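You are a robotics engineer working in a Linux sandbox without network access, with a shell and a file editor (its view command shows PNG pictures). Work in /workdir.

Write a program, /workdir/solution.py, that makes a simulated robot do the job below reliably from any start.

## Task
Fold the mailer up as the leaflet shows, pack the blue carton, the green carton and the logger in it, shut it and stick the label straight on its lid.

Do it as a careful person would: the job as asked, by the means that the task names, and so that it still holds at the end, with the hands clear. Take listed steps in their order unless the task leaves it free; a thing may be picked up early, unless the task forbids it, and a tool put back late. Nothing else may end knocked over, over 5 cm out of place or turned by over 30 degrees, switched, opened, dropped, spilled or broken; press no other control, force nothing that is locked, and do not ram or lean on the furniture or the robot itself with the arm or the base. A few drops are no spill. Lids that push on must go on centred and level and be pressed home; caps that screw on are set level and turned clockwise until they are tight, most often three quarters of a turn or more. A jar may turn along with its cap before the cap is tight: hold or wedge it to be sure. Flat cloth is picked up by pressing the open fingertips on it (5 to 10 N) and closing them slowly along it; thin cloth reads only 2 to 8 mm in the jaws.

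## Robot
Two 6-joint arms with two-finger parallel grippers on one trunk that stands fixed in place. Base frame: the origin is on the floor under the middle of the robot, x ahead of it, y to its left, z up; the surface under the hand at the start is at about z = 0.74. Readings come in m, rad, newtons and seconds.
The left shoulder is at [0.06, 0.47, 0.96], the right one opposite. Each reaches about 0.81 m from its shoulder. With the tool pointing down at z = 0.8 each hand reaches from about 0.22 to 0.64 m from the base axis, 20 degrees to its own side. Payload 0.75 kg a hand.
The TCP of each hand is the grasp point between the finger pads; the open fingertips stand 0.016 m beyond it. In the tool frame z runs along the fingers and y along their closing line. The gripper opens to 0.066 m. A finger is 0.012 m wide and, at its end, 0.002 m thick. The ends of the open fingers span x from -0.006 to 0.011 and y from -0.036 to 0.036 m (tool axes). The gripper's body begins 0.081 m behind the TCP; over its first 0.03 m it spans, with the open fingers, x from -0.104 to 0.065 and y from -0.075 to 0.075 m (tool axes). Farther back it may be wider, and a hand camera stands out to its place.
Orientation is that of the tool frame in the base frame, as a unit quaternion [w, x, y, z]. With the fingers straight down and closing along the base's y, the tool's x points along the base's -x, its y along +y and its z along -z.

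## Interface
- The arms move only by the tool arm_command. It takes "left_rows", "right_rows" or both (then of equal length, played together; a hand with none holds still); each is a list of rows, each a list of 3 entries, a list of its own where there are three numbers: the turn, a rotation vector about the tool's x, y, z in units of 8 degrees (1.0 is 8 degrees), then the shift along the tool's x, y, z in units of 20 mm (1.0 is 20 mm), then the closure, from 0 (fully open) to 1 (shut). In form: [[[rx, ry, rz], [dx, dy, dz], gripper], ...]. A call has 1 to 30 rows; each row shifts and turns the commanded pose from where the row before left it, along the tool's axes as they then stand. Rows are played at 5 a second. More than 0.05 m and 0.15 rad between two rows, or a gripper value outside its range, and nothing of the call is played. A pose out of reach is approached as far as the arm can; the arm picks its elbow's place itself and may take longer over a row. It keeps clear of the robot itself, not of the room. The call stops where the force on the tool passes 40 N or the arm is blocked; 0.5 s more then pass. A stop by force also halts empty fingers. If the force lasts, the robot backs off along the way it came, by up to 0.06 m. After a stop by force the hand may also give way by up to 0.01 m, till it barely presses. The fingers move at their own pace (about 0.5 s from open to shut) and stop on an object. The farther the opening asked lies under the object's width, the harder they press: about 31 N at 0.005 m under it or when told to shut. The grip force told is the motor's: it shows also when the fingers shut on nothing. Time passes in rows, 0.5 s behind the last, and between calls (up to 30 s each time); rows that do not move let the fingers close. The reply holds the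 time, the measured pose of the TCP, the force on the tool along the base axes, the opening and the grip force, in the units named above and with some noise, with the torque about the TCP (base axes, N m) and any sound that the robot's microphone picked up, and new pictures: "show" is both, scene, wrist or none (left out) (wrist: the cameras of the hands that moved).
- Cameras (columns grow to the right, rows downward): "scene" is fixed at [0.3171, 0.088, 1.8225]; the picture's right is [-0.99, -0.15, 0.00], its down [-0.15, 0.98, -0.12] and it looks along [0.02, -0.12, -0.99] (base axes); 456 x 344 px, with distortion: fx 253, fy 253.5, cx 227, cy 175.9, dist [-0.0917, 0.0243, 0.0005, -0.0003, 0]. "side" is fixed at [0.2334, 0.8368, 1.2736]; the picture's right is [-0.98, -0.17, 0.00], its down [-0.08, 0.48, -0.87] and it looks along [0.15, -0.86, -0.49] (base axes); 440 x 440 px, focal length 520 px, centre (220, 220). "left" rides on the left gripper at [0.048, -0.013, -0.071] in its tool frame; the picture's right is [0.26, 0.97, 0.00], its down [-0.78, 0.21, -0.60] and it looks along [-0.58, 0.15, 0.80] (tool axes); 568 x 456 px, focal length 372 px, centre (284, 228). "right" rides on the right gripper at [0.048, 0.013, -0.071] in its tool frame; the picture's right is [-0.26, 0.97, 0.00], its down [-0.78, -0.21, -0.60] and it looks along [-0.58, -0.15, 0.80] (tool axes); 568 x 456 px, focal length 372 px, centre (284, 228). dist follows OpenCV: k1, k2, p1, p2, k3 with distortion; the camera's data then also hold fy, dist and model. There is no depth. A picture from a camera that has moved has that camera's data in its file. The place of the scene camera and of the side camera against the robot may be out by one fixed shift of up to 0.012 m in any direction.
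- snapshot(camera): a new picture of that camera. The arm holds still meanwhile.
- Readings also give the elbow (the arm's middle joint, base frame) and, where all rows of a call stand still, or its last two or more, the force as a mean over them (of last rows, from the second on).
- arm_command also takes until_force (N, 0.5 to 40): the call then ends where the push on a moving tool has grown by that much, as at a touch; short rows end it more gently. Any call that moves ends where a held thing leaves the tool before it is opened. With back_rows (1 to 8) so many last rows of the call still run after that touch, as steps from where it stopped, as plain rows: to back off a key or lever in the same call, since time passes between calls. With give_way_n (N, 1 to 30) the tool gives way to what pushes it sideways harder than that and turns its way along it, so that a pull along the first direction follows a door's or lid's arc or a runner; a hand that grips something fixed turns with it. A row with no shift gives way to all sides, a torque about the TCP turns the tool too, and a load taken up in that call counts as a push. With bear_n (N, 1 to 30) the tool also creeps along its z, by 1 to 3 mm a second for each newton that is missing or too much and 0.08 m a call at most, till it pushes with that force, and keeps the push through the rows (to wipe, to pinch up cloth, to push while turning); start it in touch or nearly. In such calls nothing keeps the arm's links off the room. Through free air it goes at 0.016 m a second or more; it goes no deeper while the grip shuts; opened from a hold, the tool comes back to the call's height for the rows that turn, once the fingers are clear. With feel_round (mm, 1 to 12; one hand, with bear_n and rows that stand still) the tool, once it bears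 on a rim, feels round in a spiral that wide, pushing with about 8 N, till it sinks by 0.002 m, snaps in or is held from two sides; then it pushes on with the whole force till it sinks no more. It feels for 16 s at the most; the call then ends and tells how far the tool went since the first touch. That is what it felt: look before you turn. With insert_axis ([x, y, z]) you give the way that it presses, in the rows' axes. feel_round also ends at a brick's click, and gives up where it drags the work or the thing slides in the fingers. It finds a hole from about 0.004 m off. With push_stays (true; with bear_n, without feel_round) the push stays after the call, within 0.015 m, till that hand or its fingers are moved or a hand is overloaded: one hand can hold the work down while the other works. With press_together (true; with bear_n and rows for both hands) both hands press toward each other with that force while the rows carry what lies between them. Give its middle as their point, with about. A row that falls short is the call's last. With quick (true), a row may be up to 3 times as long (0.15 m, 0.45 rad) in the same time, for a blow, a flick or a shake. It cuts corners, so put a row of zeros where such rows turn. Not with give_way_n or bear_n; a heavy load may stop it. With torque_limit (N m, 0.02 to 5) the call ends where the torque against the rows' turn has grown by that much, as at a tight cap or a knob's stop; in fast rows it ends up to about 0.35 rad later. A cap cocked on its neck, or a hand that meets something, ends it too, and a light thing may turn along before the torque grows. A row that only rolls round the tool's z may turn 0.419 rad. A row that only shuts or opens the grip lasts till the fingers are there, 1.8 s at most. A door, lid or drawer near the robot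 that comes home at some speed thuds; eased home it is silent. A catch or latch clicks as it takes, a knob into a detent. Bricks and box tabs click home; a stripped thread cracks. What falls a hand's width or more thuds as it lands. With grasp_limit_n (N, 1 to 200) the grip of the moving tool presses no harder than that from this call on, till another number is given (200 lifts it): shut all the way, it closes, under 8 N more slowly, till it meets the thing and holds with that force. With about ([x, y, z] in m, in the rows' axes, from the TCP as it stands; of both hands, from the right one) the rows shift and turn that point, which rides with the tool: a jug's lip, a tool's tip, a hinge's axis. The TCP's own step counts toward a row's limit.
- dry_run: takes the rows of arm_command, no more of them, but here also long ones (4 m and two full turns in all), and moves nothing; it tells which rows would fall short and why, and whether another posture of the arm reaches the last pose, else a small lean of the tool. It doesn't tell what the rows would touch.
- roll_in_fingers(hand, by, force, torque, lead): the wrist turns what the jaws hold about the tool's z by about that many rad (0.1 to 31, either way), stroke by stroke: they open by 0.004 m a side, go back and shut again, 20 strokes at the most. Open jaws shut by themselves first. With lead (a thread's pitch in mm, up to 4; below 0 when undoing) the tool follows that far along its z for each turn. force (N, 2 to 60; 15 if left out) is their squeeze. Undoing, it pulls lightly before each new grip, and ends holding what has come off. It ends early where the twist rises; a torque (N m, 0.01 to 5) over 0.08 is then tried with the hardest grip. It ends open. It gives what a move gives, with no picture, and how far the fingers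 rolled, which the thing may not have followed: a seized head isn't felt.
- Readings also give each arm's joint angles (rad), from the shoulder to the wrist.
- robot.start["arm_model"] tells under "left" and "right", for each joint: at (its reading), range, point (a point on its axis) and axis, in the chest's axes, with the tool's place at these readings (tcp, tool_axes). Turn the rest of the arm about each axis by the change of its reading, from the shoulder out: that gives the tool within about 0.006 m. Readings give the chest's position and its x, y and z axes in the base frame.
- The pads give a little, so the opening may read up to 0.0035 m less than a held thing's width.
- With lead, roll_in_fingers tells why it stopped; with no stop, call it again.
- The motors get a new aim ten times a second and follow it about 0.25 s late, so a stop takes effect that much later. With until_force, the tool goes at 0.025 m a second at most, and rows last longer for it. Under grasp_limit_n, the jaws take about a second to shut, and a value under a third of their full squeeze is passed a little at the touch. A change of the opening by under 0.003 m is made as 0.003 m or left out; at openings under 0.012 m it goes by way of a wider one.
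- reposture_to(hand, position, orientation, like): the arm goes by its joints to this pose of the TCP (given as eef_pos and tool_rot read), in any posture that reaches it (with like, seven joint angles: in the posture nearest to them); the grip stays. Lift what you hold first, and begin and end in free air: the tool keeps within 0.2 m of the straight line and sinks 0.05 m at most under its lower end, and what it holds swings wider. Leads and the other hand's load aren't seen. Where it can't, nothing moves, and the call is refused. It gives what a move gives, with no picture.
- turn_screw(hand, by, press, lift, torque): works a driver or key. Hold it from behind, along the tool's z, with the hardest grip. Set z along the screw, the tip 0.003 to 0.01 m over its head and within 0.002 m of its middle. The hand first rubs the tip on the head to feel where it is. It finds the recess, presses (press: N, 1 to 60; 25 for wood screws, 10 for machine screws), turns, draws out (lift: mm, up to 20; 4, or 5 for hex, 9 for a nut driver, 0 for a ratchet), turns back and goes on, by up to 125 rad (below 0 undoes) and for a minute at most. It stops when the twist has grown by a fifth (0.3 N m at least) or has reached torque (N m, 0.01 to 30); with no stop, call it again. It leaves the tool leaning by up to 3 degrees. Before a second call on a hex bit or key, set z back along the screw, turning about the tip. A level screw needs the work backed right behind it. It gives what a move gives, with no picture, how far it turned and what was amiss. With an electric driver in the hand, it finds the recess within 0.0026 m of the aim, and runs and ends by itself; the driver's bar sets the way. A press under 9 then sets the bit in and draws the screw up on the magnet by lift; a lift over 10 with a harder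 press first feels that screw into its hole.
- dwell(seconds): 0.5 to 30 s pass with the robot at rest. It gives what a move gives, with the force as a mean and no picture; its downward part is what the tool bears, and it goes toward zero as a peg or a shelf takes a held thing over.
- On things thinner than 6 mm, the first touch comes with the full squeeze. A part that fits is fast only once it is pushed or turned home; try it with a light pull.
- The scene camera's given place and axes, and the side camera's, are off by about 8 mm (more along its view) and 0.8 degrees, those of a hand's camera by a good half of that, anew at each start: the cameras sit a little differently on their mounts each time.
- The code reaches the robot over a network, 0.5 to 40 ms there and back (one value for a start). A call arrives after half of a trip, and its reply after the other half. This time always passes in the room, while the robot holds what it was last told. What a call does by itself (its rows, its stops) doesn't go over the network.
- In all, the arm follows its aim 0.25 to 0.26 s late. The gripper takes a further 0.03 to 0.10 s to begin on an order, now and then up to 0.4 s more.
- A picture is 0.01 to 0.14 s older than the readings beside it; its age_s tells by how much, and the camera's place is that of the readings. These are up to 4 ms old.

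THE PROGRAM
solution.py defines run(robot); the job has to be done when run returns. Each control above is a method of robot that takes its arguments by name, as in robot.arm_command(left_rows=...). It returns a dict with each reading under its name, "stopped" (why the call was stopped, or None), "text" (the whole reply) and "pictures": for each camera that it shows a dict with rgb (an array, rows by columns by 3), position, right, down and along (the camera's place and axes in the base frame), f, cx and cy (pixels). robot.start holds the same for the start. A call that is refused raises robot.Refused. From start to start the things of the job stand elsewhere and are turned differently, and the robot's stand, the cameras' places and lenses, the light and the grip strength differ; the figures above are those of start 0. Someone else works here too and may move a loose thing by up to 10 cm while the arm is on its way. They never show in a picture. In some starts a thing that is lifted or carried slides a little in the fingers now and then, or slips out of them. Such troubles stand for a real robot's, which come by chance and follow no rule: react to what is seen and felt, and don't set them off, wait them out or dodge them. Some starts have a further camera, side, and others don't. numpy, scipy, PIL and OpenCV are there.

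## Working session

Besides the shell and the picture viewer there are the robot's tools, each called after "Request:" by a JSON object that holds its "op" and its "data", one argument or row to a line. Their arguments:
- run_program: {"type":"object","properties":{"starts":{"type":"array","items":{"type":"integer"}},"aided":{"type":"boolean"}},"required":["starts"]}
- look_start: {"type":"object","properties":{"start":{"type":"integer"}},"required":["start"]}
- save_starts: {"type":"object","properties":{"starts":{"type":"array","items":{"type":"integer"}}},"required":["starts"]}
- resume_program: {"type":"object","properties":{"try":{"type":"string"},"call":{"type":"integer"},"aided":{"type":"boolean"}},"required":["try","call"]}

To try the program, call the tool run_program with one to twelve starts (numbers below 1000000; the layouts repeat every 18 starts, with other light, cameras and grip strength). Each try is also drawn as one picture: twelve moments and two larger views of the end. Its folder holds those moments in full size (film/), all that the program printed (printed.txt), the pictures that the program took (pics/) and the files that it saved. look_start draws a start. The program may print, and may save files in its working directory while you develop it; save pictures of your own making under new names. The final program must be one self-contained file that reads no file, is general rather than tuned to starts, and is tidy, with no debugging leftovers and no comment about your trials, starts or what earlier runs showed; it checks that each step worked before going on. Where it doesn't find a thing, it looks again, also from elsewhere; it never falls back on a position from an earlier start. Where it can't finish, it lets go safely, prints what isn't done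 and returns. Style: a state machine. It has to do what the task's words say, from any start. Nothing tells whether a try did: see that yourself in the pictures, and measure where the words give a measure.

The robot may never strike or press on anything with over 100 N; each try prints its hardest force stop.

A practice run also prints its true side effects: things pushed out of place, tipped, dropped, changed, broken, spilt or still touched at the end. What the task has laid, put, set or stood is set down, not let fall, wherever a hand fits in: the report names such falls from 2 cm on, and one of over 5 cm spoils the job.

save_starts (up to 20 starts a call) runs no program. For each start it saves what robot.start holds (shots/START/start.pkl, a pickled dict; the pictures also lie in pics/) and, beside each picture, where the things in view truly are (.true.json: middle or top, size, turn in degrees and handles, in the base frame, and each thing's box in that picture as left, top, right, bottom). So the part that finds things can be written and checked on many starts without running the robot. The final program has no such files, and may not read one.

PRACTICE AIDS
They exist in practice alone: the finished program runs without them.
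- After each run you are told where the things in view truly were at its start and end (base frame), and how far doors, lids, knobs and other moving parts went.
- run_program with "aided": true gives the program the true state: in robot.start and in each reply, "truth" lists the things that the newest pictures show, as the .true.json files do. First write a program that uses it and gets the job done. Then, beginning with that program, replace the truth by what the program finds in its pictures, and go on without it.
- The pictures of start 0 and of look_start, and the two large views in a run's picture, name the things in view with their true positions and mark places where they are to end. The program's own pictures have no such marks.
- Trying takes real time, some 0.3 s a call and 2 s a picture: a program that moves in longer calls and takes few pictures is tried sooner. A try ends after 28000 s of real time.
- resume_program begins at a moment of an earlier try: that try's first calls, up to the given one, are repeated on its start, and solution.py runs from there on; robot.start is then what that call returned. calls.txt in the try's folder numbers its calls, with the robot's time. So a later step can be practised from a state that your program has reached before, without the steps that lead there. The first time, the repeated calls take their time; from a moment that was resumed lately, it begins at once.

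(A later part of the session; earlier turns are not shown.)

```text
truly, at the start (base frame, m): mailer middle [0.273, 0.053, 0.741], turned -121.0 degrees; blue carton middle [0.412, 0.4, 0.763], turned -69.0 degrees; mailer inside top [0.277, 0.051, 0.743], turned -121.0 degrees; green carton middle [0.342, 0.373, 0.758], turned -69.0 degrees; logger middle [0.275, 0.347, 0.757], turned -69.0 degrees; label middle [0.293, -0.31, 0.815], turned -89.0 degrees; mailer back wall middle [0.343, 0.01, 0.741], turned to -0.0 degrees (shut 90.0, open 0.0); mailer lid middle [0.412, -0.031, 0.741], turned to -0.0 degrees (shut 90.0, open 0.0); mailer right back ear middle [0.282, -0.088, 0.741], turned to 0.0 degrees (shut 90.0, open 0.0); mailer right lid wing middle [0.358, -0.121, 0.741], turned to 0.0 degrees (shut 90.0, open 0.0); mailer left back ear middle [0.402, 0.11, 0.741], turned to 0.0 degrees (shut 90.0, open 0.0); mailer left lid wing middle [0.466, 0.058, 0.741], turned to 0.0 degrees (shut 90.0, open 0.0); mailer tuck flap middle [0.477, -0.07, 0.741], turned to -0.0 degrees (shut 90.0, open 0.0); mailer right outer wall middle [0.209, -0.053, 0.741], turned to -0.0 degrees (shut 90.0, open 0.0); mailer right wall top middle [0.193, -0.079, 0.741], turned to 0.0 degrees (shut 90.0, open 0.0); mailer left outer wall middle [0.337, 0.158, 0.741], turned to -0.0 degrees (shut 90.0, open 0.0)
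truly, at the end (base frame, m): mailer middle [0.406, 0.072, 0.741], turned -76.0 degrees; blue carton middle [0.396, 0.117, 0.758], turned 10.0 degrees; mailer inside top [0.41, 0.073, 0.743], turned -76.0 degrees; green carton middle [0.411, 0.062, 0.753], turned -166.0 degrees; logger middle [0.423, 0.025, 0.761], turned -166.0 degrees; label middle [0.412, 0.052, 0.796], turned -76.0 degrees; mailer left wall top middle [0.383, 0.162, 0.797], turned to 86.2 degrees (shut 90.0, open 0.0); mailer right wall top middle [0.429, -0.018, 0.797], turned to 84.3 degrees (shut 90.0, open 0.0); mailer left lid wing middle [0.386, 0.154, 0.774], turned to 88.9 degrees (shut 90.0, open 0.0); mailer left front ear middle [0.353, 0.154, 0.768], turned to 89.5 degrees (shut 90.0, open 0.0); mailer left outer wall middle [0.382, 0.165, 0.769], turned to 89.5 degrees (shut 90.0, open 0.0); mailer left inner wall middle [0.384, 0.158, 0.77], turned to 93.0 degrees (shut 90.0, open 0.0); mailer right front ear middle [0.4, -0.026, 0.768], turned to 89.5 degrees (shut 90.0, open 0.0); mailer left back ear middle [0.412, 0.169, 0.767], turned to 89.5 degrees (shut 90.0, open 0.0); mailer right lid wing middle [0.428, -0.01, 0.774], turned to 88.9 degrees (shut 90.0, open 0.0); mailer right inner wall middle [0.428, -0.014, 0.77], turned to 95.0 degrees (shut 90.0, open 0.0)
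truly, parts that move: mailer back wall turns from 90 (shut) to 0 (open) degrees: -0 at the start, -0.1 to 91.1 on the way, 91 at the end; mailer lid turns from 90 (shut) to 0 (open) degrees: -0 at the start, -22.9 to 91.5 on the way, 91.5 at the end; mailer right back ear turns from 90 (shut) to 0 (open) degrees: 0 at the start, -2.1 to 138.4 on the way, 89.5 at the end; mailer right lid wing turns from 90 (shut) to 0 (open) degrees: 0 at the start, -9.5 to 144.8 on the way, 88.9 at the end; mailer left back ear turns from 90 (shut) to 0 (open) degrees: 0 at the start, -1.3 to 132.5 on the way, 89.5 at the end; mailer left lid wing turns from 90 (shut) to 0 (open) degrees: 0 at the start, 0 to 144.5 on the way, 88.9 at the end; mailer tuck flap turns from 90 (shut) to 0 (open) degrees: -0 at the start, -20.2 to 100.9 on the way, 88 at the end; mailer right outer wall turns from 90 (shut) to 0 (open) degrees: -0 at the start, -1.7 to 90.5 on the way, 89.5 at the end
calls 649 real 1547 s

start 27: the program ran to its end; ended at 1071 s after 587 calls; force stops 0; side effects: none; picture: runs/070_start27/film.png
truly, at the start (base frame, m): mailer middle [0.372, 0.025, 0.741], turned -102.0 degrees; blue carton middle [0.514, 0.404, 0.763], turned -105.0 degrees; mailer inside top [0.376, 0.024, 0.743], turned -102.0 degrees; green carton middle [0.442, 0.423, 0.758], turned -105.0 degrees; logger middle [0.372, 0.442, 0.757], turned -105.0 degrees; label middle [0.361, -0.253, 0.815], turned -118.0 degrees; mailer right outer wall middle [0.347, -0.096, 0.741], turned to -0.0 degrees (shut 90.0, open 0.0); mailer front wall middle [0.293, 0.042, 0.741], turned to 0.0 degrees (shut 90.0, open 0.0); mailer back wall middle [0.452, 0.008, 0.741], turned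 to -0.0 degrees (shut 90.0, open 0.0); mailer right front ear middle [0.27, -0.072, 0.741], turned to -0.0 degrees (shut 90.0, open 0.0); mailer right wall top middle [0.34, -0.126, 0.741], turned to 0.0 degrees (shut 90.0, open 0.0); mailer right back ear middle [0.427, -0.105, 0.741], turned to 0.0 degrees (shut 90.0, open 0.0); mailer right inner wall middle [0.334, -0.155, 0.741], turned to 0.0 degrees (shut 90.0, open 0.0); mailer left outer wall middle [0.398, 0.146, 0.741], turned to -0.0 degrees (shut 90.0, open 0.0); mailer left front ear middle [0.318, 0.155, 0.741], turned to -0.0 degrees (shut 90.0, open 0.0); mailer lid middle [0.53, -0.008, 0.741], turned to -0.0 degrees (shut 90.0, open 0.0)
truly, at the end (base frame, m): mailer middle [0.4, 0.071, 0.741], turned -71.0 degrees; blue carton middle [0.386, 0.111, 0.758], turned 17.0 degrees; mailer inside top [0.404, 0.072, 0.743], turned -71.0 degrees; green carton middle [0.407, 0.059, 0.753], turned 20.0 degrees; logger middle [0.421, 0.021, 0.752], turned 20.0 degrees; label middle [0.403, 0.049, 0.796], turned -71.0 degrees; mailer left wall top middle [0.37, 0.159, 0.797], turned to 85.4 degrees (shut 90.0, open 0.0); mailer right wall top middle [0.43, -0.017, 0.797], turned to 82.2 degrees (shut 90.0, open 0.0); mailer left lid wing middle [0.373, 0.152, 0.774], turned to 88.9 degrees (shut 90.0, open 0.0); mailer left outer wall middle [0.369, 0.162, 0.769], turned to 89.5 degrees (shut 90.0, open 0.0); mailer left inner wall middle [0.372, 0.155, 0.77], turned to 93.9 degrees (shut 90.0, open 0.0); mailer left front ear middle [0.341, 0.149, 0.768], turned to 89.5 degrees (shut 90.0, open 0.0); mailer left back ear middle [0.399, 0.168, 0.767], turned to 89.5 degrees (shut 90.0, open 0.0); mailer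 right front ear middle [0.401, -0.027, 0.768], turned to 89.5 degrees (shut 90.0, open 0.0); mailer right lid wing middle [0.428, -0.009, 0.774], turned to 88.9 degrees (shut 90.0, open 0.0); mailer right inner wall middle [0.429, -0.013, 0.77], turned to 97.0 degrees (shut 90.0, open 0.0)
truly, parts that move: mailer right outer wall turns from 90 (shut) to 0 (open) degrees: -0 at the start, -1.7 to 90.5 on the way, 89.5 at the end; mailer front wall turns from 90 (shut) to 0 (open) degrees: 0 at the start, 0 to 133.2 on the way, 89.3 at the end; mailer back wall turns from 90 (shut) to 0 (open) degrees: -0 at the start, -0.1 to 91.3 on the way, 91.1 at the end; mailer right front ear turns from 90 (shut) to 0 (open) degrees: -0 at the start, -0 to 136.3 on the way, 89.5 at the end; mailer right wall top turns from 90 (shut) to 0 (open) degrees: 0 at the start, -5 to 98.6 on the way, 82.2 at the end; mailer right back ear turns from 90 (shut) to 0 (open) degrees: 0 at the start, -1.3 to 134.3 on the way, 89.5 at the end; mailer right inner wall turns from 90 (shut) to 0 (open) degrees: 0 at the start, 0 to 112.2 on the way, 97 at the end; mailer left outer wall turns from 90 (shut) to 0 (open) degrees: -0 at the start, -0.2 to 90.5 on the way, 89.5 at the end
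calls 587 real 1496 s

start 28: the program ran to its end; ended at 1134 s after 633 calls; force stops 0; side effects: none; picture: runs/070_start28/film.png
truly, at the start (base frame, m): mailer middle [0.258, 0.022, 0.741], turned -75.0 degrees; blue carton middle [0.256, 0.35, 0.763], turned 116.0 degrees; mailer inside top [0.262, 0.023, 0.743], turned -75.0 degrees; green carton middle [0.324, 0.382, 0.758], turned 116.0 degrees; logger middle [0.389, 0.413, 0.757], turned 116.0 degrees; label middle [0.335, -0.298, 0.815], turned -75.0 degrees; mailer back wall middle [0.337, 0.044, 0.741], turned to -0.0 degrees (shut 90.0, open 0.0); mailer front wall middle [0.18, 0.001, 0.741], turned to 0.0 degrees (shut 90.0, open 0.0); mailer right back ear middle [0.366, -0.069, 0.741], turned to 0.0 degrees (shut 90.0, open 0.0); mailer right outer wall middle [0.29, -0.097, 0.741], turned to -0.0 degrees (shut 90.0, open 0.0); mailer left back ear middle [0.305, 0.155, 0.741], turned to 0.0 degrees (shut 90.0, open 0.0); mailer left outer wall middle [0.226, 0.142, 0.741], turned to -0.0 degrees (shut 90.0, open 0.0); mailer lid middle [0.414, 0.065, 0.741], turned to -0.0 degrees (shut 90.0, open 0.0); sample board middle [0.324, 0.382, 0.744], turned 116.0 degrees; mailer right wall top middle [0.299, -0.127, 0.741], turned to 0.0 degrees (shut 90.0, open 0.0); mailer right front ear middle [0.211, -0.111, 0.741], turned to -0.0 degrees (shut 90.0, open 0.0)
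truly, at the end (base frame, m): mailer middle [0.399, 0.072, 0.741], turned -70.0 degrees; blue carton middle [0.384, 0.115, 0.758], turned 15.0 degrees; mailer inside top [0.403, 0.073, 0.743], turned -70.0 degrees; green carton middle [0.404, 0.062, 0.753], turned 20.0 degrees; logger middle [0.421, 0.025, 0.752], turned 21.0 degrees; label middle [0.401, 0.053, 0.796], turned -69.0 degrees; mailer left wall top middle [0.367, 0.159, 0.797], turned to 85.7 degrees (shut 90.0, open 0.0); mailer right wall top middle [0.431, -0.015, 0.797], turned to 86.3 degrees (shut 90.0, open 0.0); mailer right front ear middle [0.403, -0.026, 0.768], turned to 89.5 degrees (shut 90.0, open 0.0); mailer right lid wing middle [0.429, -0.008, 0.774], turned to 88.9 degrees (shut 90.0, open 0.0); mailer left lid wing middle [0.371, 0.151, 0.774], turned to 88.9 degrees (shut 90.0, open 0.0); mailer left outer wall middle [0.366, 0.162, 0.769], turned to 89.5 degrees (shut 90.0, open 0.0); mailer left inner wall middle [0.369, 0.155, 0.77], turned to 93.6 degrees (shut 90.0, open 0.0); mailer right inner wall middle [0.43, -0.012, 0.77], turned to 92.9 degrees (shut 90.0, open 0.0); mailer left front ear middle [0.339, 0.148, 0.768], turned to 89.5 degrees (shut 90.0, open 0.0); mailer right outer wall middle [0.433, -0.019, 0.769], turned to 89.5 degrees (shut 90.0, open 0.0)
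truly, parts that move: mailer back wall turns from 90 (shut) to 0 (open) degrees: -0 at the start, -0.1 to 91.3 on the way, 91.2 at the end; mailer front wall turns from 90 (shut) to 0 (open) degrees: 0 at the start, 0 to 129.8 on the way, 89.2 at the end; mailer right back ear turns from 90 (shut) to 0 (open) degrees: 0 at the start, -1.3 to 135.2 on the way, 89.5 at the end; mailer right outer wall turns from 90 (shut) to 0 (open) degrees: -0 at the start, -0.2 to 90.5 on the way, 89.5 at the end; mailer left back ear turns from 90 (shut) to 0 (open) degrees: 0 at the start, -1 to 132.5 on the way, 89.5 at the end; mailer left outer wall turns from 90 (shut) to 0 (open) degrees: -0 at the start, -1.4 to 90.5 on the way, 89.5 at the end; mailer lid turns from 90 (shut) to 0 (open) degrees: -0 at the start, -24.5 to 91.3 on the way, 91.3 at the end; mailer right wall top turns from 90 (shut) to 0 (open) degrees: 0 at the start, 0 to 98.6 on the way, 86.3 at the end
calls 633 real 1491 s

start 30: the program ran to its end; ended at 1207 s after 655 calls; force stops 1, the hardest at 40 N; side effects: none; picture: runs/070_start30/film.png
truly, at the start (base frame, m): mailer middle [0.333, 0.111, 0.741], turned -89.0 degrees; blue carton middle [0.468, 0.421, 0.763], turned -97.0 degrees; mailer inside top [0.337, 0.111, 0.743], turned -89.0 degrees; green carton middle [0.394, 0.43, 0.758], turned -97.0 degrees; logger middle [0.322, 0.439, 0.757], turned -97.0 degrees; label middle [0.388, -0.255, 0.815], turned -101.0 degrees; mailer right front ear middle [0.255, -0.006, 0.741], turned to -0.0 degrees (shut 90.0, open 0.0); mailer right outer wall middle [0.335, -0.012, 0.741], turned to -0.0 degrees (shut 90.0, open 0.0); mailer front wall middle [0.252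, 0.11, 0.741], turned to -0.0 degrees (shut 90.0, open 0.0); mailer right wall top middle [0.336, -0.043, 0.741], turned to 0.0 degrees (shut 90.0, open 0.0); mailer right inner wall middle [0.336, -0.073, 0.741], turned to 0.0 degrees (shut 90.0, open 0.0); mailer right back ear middle [0.415, -0.003, 0.741], turned to 0.0 degrees (shut 90.0, open 0.0); sample board middle [0.394, 0.43, 0.744], turned -97.0 degrees; mailer back wall middle [0.415, 0.113, 0.741], turned to -0.0 degrees (shut 90.0, open 0.0); mailer left front ear middle [0.251, 0.226, 0.741], turned to -0.0 degrees (shut 90.0, open 0.0); mailer left inner wall middle [0.33, 0.296, 0.741], turned to 0.0 degrees (shut 90.0, open 0.0)
truly, at the end (base frame, m): mailer middle [0.398, 0.079, 0.741], turned -71.0 degrees; blue carton middle [0.382, 0.122, 0.758], turned 16.0 degrees; mailer inside top [0.402, 0.08, 0.743], turned -71.0 degrees; green carton middle [0.405, 0.07, 0.753], turned 19.0 degrees; logger middle [0.417, 0.032, 0.752], turned 19.0 degrees; label middle [0.4, 0.056, 0.796], turned -71.0 degrees; mailer left wall top middle [0.368, 0.166, 0.797], turned to 84.3 degrees (shut 90.0, open 0.0); mailer right wall top middle [0.429, -0.009, 0.797], turned to 84.6 degrees (shut 90.0, open 0.0); mailer right front ear middle [0.4, -0.019, 0.768], turned to 89.5 degrees (shut 90.0, open 0.0); mailer left lid wing middle [0.371, 0.159, 0.774], turned to 88.9 degrees (shut 90.0, open 0.0); mailer left outer wall middle [0.367, 0.17, 0.769], turned to 89.5 degrees (shut 90.0, open 0.0); mailer right lid wing middle [0.427, -0.001, 0.774], turned to 88.9 degrees (shut 90.0, open 0.0); mailer left inner wall middle [0.369, 0.163, 0.77], turned to 94.9 degrees (shut 90.0, open 0.0); mailer left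 front ear middle [0.339, 0.156, 0.768], turned to 89.5 degrees (shut 90.0, open 0.0); mailer right inner wall middle [0.428, -0.005, 0.77], turned to 94.6 degrees (shut 90.0, open 0.0); mailer right outer wall middle [0.43, -0.012, 0.769], turned to 89.5 degrees (shut 90.0, open 0.0)
truly, parts that move: mailer right front ear turns from 90 (shut) to 0 (open) degrees: -0 at the start, -0 to 138.4 on the way, 89.5 at the end; mailer right outer wall turns from 90 (shut) to 0 (open) degrees: -0 at the start, -1.7 to 90.5 on the way, 89.5 at the end; mailer front wall turns from 90 (shut) to 0 (open) degrees: -0 at the start, -0 to 128 on the way, 89.3 at the end; mailer right wall top turns from 90 (shut) to 0 (open) degrees: 0 at the start, -5 to 98.1 on the way, 84.6 at the end; mailer right inner wall turns from 90 (shut) to 0 (open) degrees: 0 at the start, 0 to 111.2 on the way, 94.6 at the end; mailer right back ear turns from 90 (shut) to 0 (open) degrees: 0 at the start, -1.4 to 140.4 on the way, 89.5 at the end; mailer back wall turns from 90 (shut) to 0 (open) degrees: -0 at the start, -0.1 to 91.3 on the way, 91.1 at the end; mailer left front ear turns from 90 (shut) to 0 (open) degrees: -0 at the start, -0 to 138.3 on the way, 89.5 at the end
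calls 655 real 1630 s

start 32: the program ran to its end; ended at 1181 s after 665 calls; force stops 2, the hardest at 40 N; side effects: none; picture: runs/070_start32/film.png
truly, at the start (base frame, m): mailer middle [0.339, 0.022, 0.741], turned -69.0 degrees; blue carton middle [0.332, 0.458, 0.763], turned 11.0 degrees; mailer inside top [0.342, 0.024, 0.743], turned -69.0 degrees; green carton middle [0.346, 0.384, 0.758], turned 11.0 degrees; logger middle [0.36, 0.313, 0.757], turned 11.0 degrees; label middle [0.392, -0.294, 0.815], turned -119.0 degrees; mailer right outer wall middle [0.382, -0.093, 0.741], turned to -0.0 degrees (shut 90.0, open 0.0); mailer front wall middle [0.263, -0.006, 0.741], turned to 0.0 degrees (shut 90.0, open 0.0); mailer right front ear middle [0.305, -0.115, 0.741], turned to -0.0 degrees (shut 90.0, open 0.0); mailer back wall middle [0.415, 0.051, 0.741], turned to -0.0 degrees (shut 90.0, open 0.0); mailer right wall top middle [0.393, -0.122, 0.741], turned to 0.0 degrees (shut 90.0, open 0.0); mailer right back ear middle [0.455, -0.058, 0.741], turned to 0.0 degrees (shut 90.0, open 0.0); mailer right inner wall middle [0.404, -0.15, 0.741], turned to 0.0 degrees (shut 90.0, open 0.0); mailer left outer wall middle [0.295, 0.138, 0.741], turned to -0.0 degrees (shut 90.0, open 0.0); mailer lid middle [0.49, 0.08, 0.741], turned to -0.0 degrees (shut 90.0, open 0.0); mailer right lid wing middle [0.528, -0.018, 0.741], turned to 0.0 degrees (shut 90.0, open 0.0)
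truly, at the end (base frame, m): mailer middle [0.401, 0.068, 0.741], turned -72.0 degrees; blue carton middle [0.385, 0.111, 0.758], turned -163.0 degrees; mailer inside top [0.405, 0.069, 0.743], turned -72.0 degrees; green carton middle [0.407, 0.061, 0.753], turned -163.0 degrees; logger middle [0.419, 0.023, 0.752], turned -163.0 degrees; label middle [0.441, -0.19, 0.74], turned -142.0 degrees; mailer left wall top middle [0.371, 0.156, 0.797], turned to 82.8 degrees (shut 90.0, open 0.0); mailer right wall top middle [0.43, -0.02, 0.797], turned to 85.6 degrees (shut 90.0, open 0.0); mailer left lid wing middle [0.374, 0.149, 0.774], turned to 88.9 degrees (shut 90.0, open 0.0); mailer left outer wall middle [0.37, 0.159, 0.769], turned to 89.5 degrees (shut 90.0, open 0.0); mailer left inner wall middle [0.373, 0.152, 0.77], turned to 96.4 degrees (shut 90.0, open 0.0); mailer left front ear middle [0.342, 0.146, 0.768], turned to 89.5 degrees (shut 90.0, open 0.0); mailer right front ear middle [0.401, -0.03, 0.768], turned to 89.5 degrees (shut 90.0, open 0.0); mailer left back ear middle [0.4, 0.165, 0.767], turned to 89.5 degrees (shut 90.0, open 0.0); mailer right lid wing middle [0.428, -0.013, 0.774], turned to 88.9 degrees (shut 90.0, open 0.0); mailer right inner wall middle [0.429, -0.016, 0.77], turned to 93.7 degrees (shut 90.0, open 0.0)
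truly, parts that move: mailer right outer wall turns from 90 (shut) to 0 (open) degrees: -0 at the start, -0.3 to 90.5 on the way, 89.5 at the end; mailer front wall turns from 90 (shut) to 0 (open) degrees: 0 at the start, 0 to 133.4 on the way, 89.1 at the end; mailer right front ear turns from 90 (shut) to 0 (open) degrees: -0 at the start, -0.1 to 140.8 on the way, 89.5 at the end; mailer back wall turns from 90 (shut) to 0 (open) degrees: -0 at the start, -0 to 91.3 on the way, 91.3 at the end; mailer right wall top turns from 90 (shut) to 0 (open) degrees: 0 at the start, -0.3 to 98.5 on the way, 85.6 at the end; mailer right back ear turns from 90 (shut) to 0 (open) degrees: 0 at the start, -7.5 to 133.8 on the way, 89.5 at the end; mailer right inner wall turns from 90 (shut) to 0 (open) degrees: 0 at the start, 0 to 112.2 on the way, 93.7 at the end; mailer left outer wall turns from 90 (shut) to 0 (open) degrees: -0 at the start, -1.6 to 90.5 on the way, 89.5 at the end
calls 665 real 1644 s

start 33: the program ran to its end; ended at 788 s after 416 calls; force stops 2, the hardest at 45 N; side effects: none; picture: runs/070_start33/film.png
truly, at the start (base frame, m): mailer middle [0.28, -0.017, 0.741], turned -74.0 degrees; blue carton middle [0.365, 0.426, 0.763], turned -43.0 degrees; mailer inside top [0.284, -0.016, 0.743], turned -74.0 degrees; green carton middle [0.314, 0.371, 0.758], turned -43.0 degrees; logger middle [0.265, 0.319, 0.757], turned -43.0 degrees; label middle [0.301, -0.357, 0.815], turned -89.0 degrees; mailer back wall middle [0.359, 0.005, 0.741], turned to -0.0 degrees (shut 90.0, open 0.0); mailer lid middle [0.436, 0.027, 0.741], turned to -0.0 degrees (shut 90.0, open 0.0); mailer right back ear middle [0.389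, -0.107, 0.741], turned to 0.0 degrees (shut 90.0, open 0.0); mailer left back ear middle [0.326, 0.117, 0.741], turned to 0.0 degrees (shut 90.0, open 0.0); mailer right outer wall middle [0.314, -0.136, 0.741], turned to -0.0 degrees (shut 90.0, open 0.0); mailer right lid wing middle [0.465, -0.073, 0.741], turned to 0.0 degrees (shut 90.0, open 0.0); mailer left lid wing middle [0.408, 0.128, 0.741], turned to 0.0 degrees (shut 90.0, open 0.0); mailer front wall middle [0.202, -0.039, 0.741], turned to 0.0 degrees (shut 90.0, open 0.0); mailer left outer wall middle [0.247, 0.102, 0.741], turned to -0.0 degrees (shut 90.0, open 0.0); mailer right wall top middle [0.322, -0.165, 0.741], turned to 0.0 degrees (shut 90.0, open 0.0)
truly, at the end (base frame, m): mailer middle [0.457, -0.039, 0.741], turned -105.0 degrees; blue carton middle [0.365, 0.426, 0.763], turned -43.0 degrees; mailer inside top [0.461, -0.04, 0.743], turned -105.0 degrees; green carton middle [0.314, 0.371, 0.758], turned -43.0 degrees; logger middle [0.265, 0.319, 0.757], turned -43.0 degrees; label middle [0.301, -0.357, 0.815], turned -89.0 degrees; mailer right inner wall middle [0.417, -0.189, 0.807], turned to 15.6 degrees (shut 90.0, open 0.0); mailer right lid wing middle [0.507, -0.16, 0.847], turned to -1.2 degrees (shut 90.0, open 0.0); mailer left inner wall middle [0.483, 0.06, 0.799], turned to 60.4 degrees (shut 90.0, open 0.0); mailer right wall top middle [0.421, -0.173, 0.781], turned to 0.6 degrees (shut 90.0, open 0.0); mailer left wall top middle [0.49, 0.086, 0.788], turned to 50.4 degrees (shut 90.0, open 0.0); mailer left lid wing middle [0.56, 0.042, 0.847], turned to 0.3 degrees (shut 90.0, open 0.0); mailer left front ear middle [0.445, 0.061, 0.773], turned to 88.9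 degrees (shut 90.0, open 0.0); mailer tuck flap middle [0.545, -0.062, 0.921], turned to 13.6 degrees (shut 90.0, open 0.0); label feeder middle [0.339, -0.356, 0.777], turned -89.0 degrees; mailer right front ear middle [0.395, -0.123, 0.773], turned to 76.4 degrees (shut 90.0, open 0.0)
truly, parts that move: mailer back wall turns from 90 (shut) to 0 (open) degrees: -0 at the start, -0.1 to 87 on the way, 85.1 at the end; mailer lid turns from 90 (shut) to 0 (open) degrees: -0 at the start, -1.5 to 9.7 on the way, -1.4 at the end; mailer right back ear turns from 90 (shut) to 0 (open) degrees: 0 at the start, -1 to 140.3 on the way, 81.9 at the end; mailer left back ear turns from 90 (shut) to 0 (open) degrees: 0 at the start, -0.9 to 133.1 on the way, 88.1 at the end; mailer right outer wall turns from 90 (shut) to 0 (open) degrees: -0 at the start, -0.2 to 84.6 on the way, 42.7 at the end; mailer right lid wing turns from 90 (shut) to 0 (open) degrees: 0 at the start, -10.4 to 9 on the way, -1.2 at the end; mailer left lid wing turns from 90 (shut) to 0 (open) degrees: 0 at the start, 0 to 0.4 on the way, 0.3 at the end; mailer front wall turns from 90 (shut) to 0 (open) degrees: 0 at the start, 0 to 129.6 on the way, 75.5 at the end
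calls 416 real 998 s
```

```bash
cd /workdir; ls; wc -l dev/p*.py dev/devjob2.py; ls runs | tail -30
```

```text
__pycache__
b.sh
ck.sh
dev
mk.sh
mkx.sh
pics
runs
shots
solution.py
start0
v
   141 dev/p1_base.py
   124 dev/p1_old.py
   251 dev/p2_arm.py
   189 dev/p2_old.py
   256 dev/p3_old.py
   275 dev/p3_see.py
   272 dev/p3_v1.py
   106 dev/p4_plan.py
   458 dev/p5_job.py
   453 dev/p5_v1.py
   271 dev/p6_run.py
   245 dev/p6_v1.py
   105 dev/devjob2.py
  3146 total
066_start17
067_start1
067_start17
068_start0
068_start1
068_start10
068_start12
068_start3
068_start5
068_start8
068_start9
069_start0
069_start1
069_start10
069_start12
069_start5
069_start8
069_start9
070_start18
070_start19
070_start20
070_start22
070_start23
070_start24
070_start26
070_start27
070_start28
070_start30
070_start32
070_start33
```

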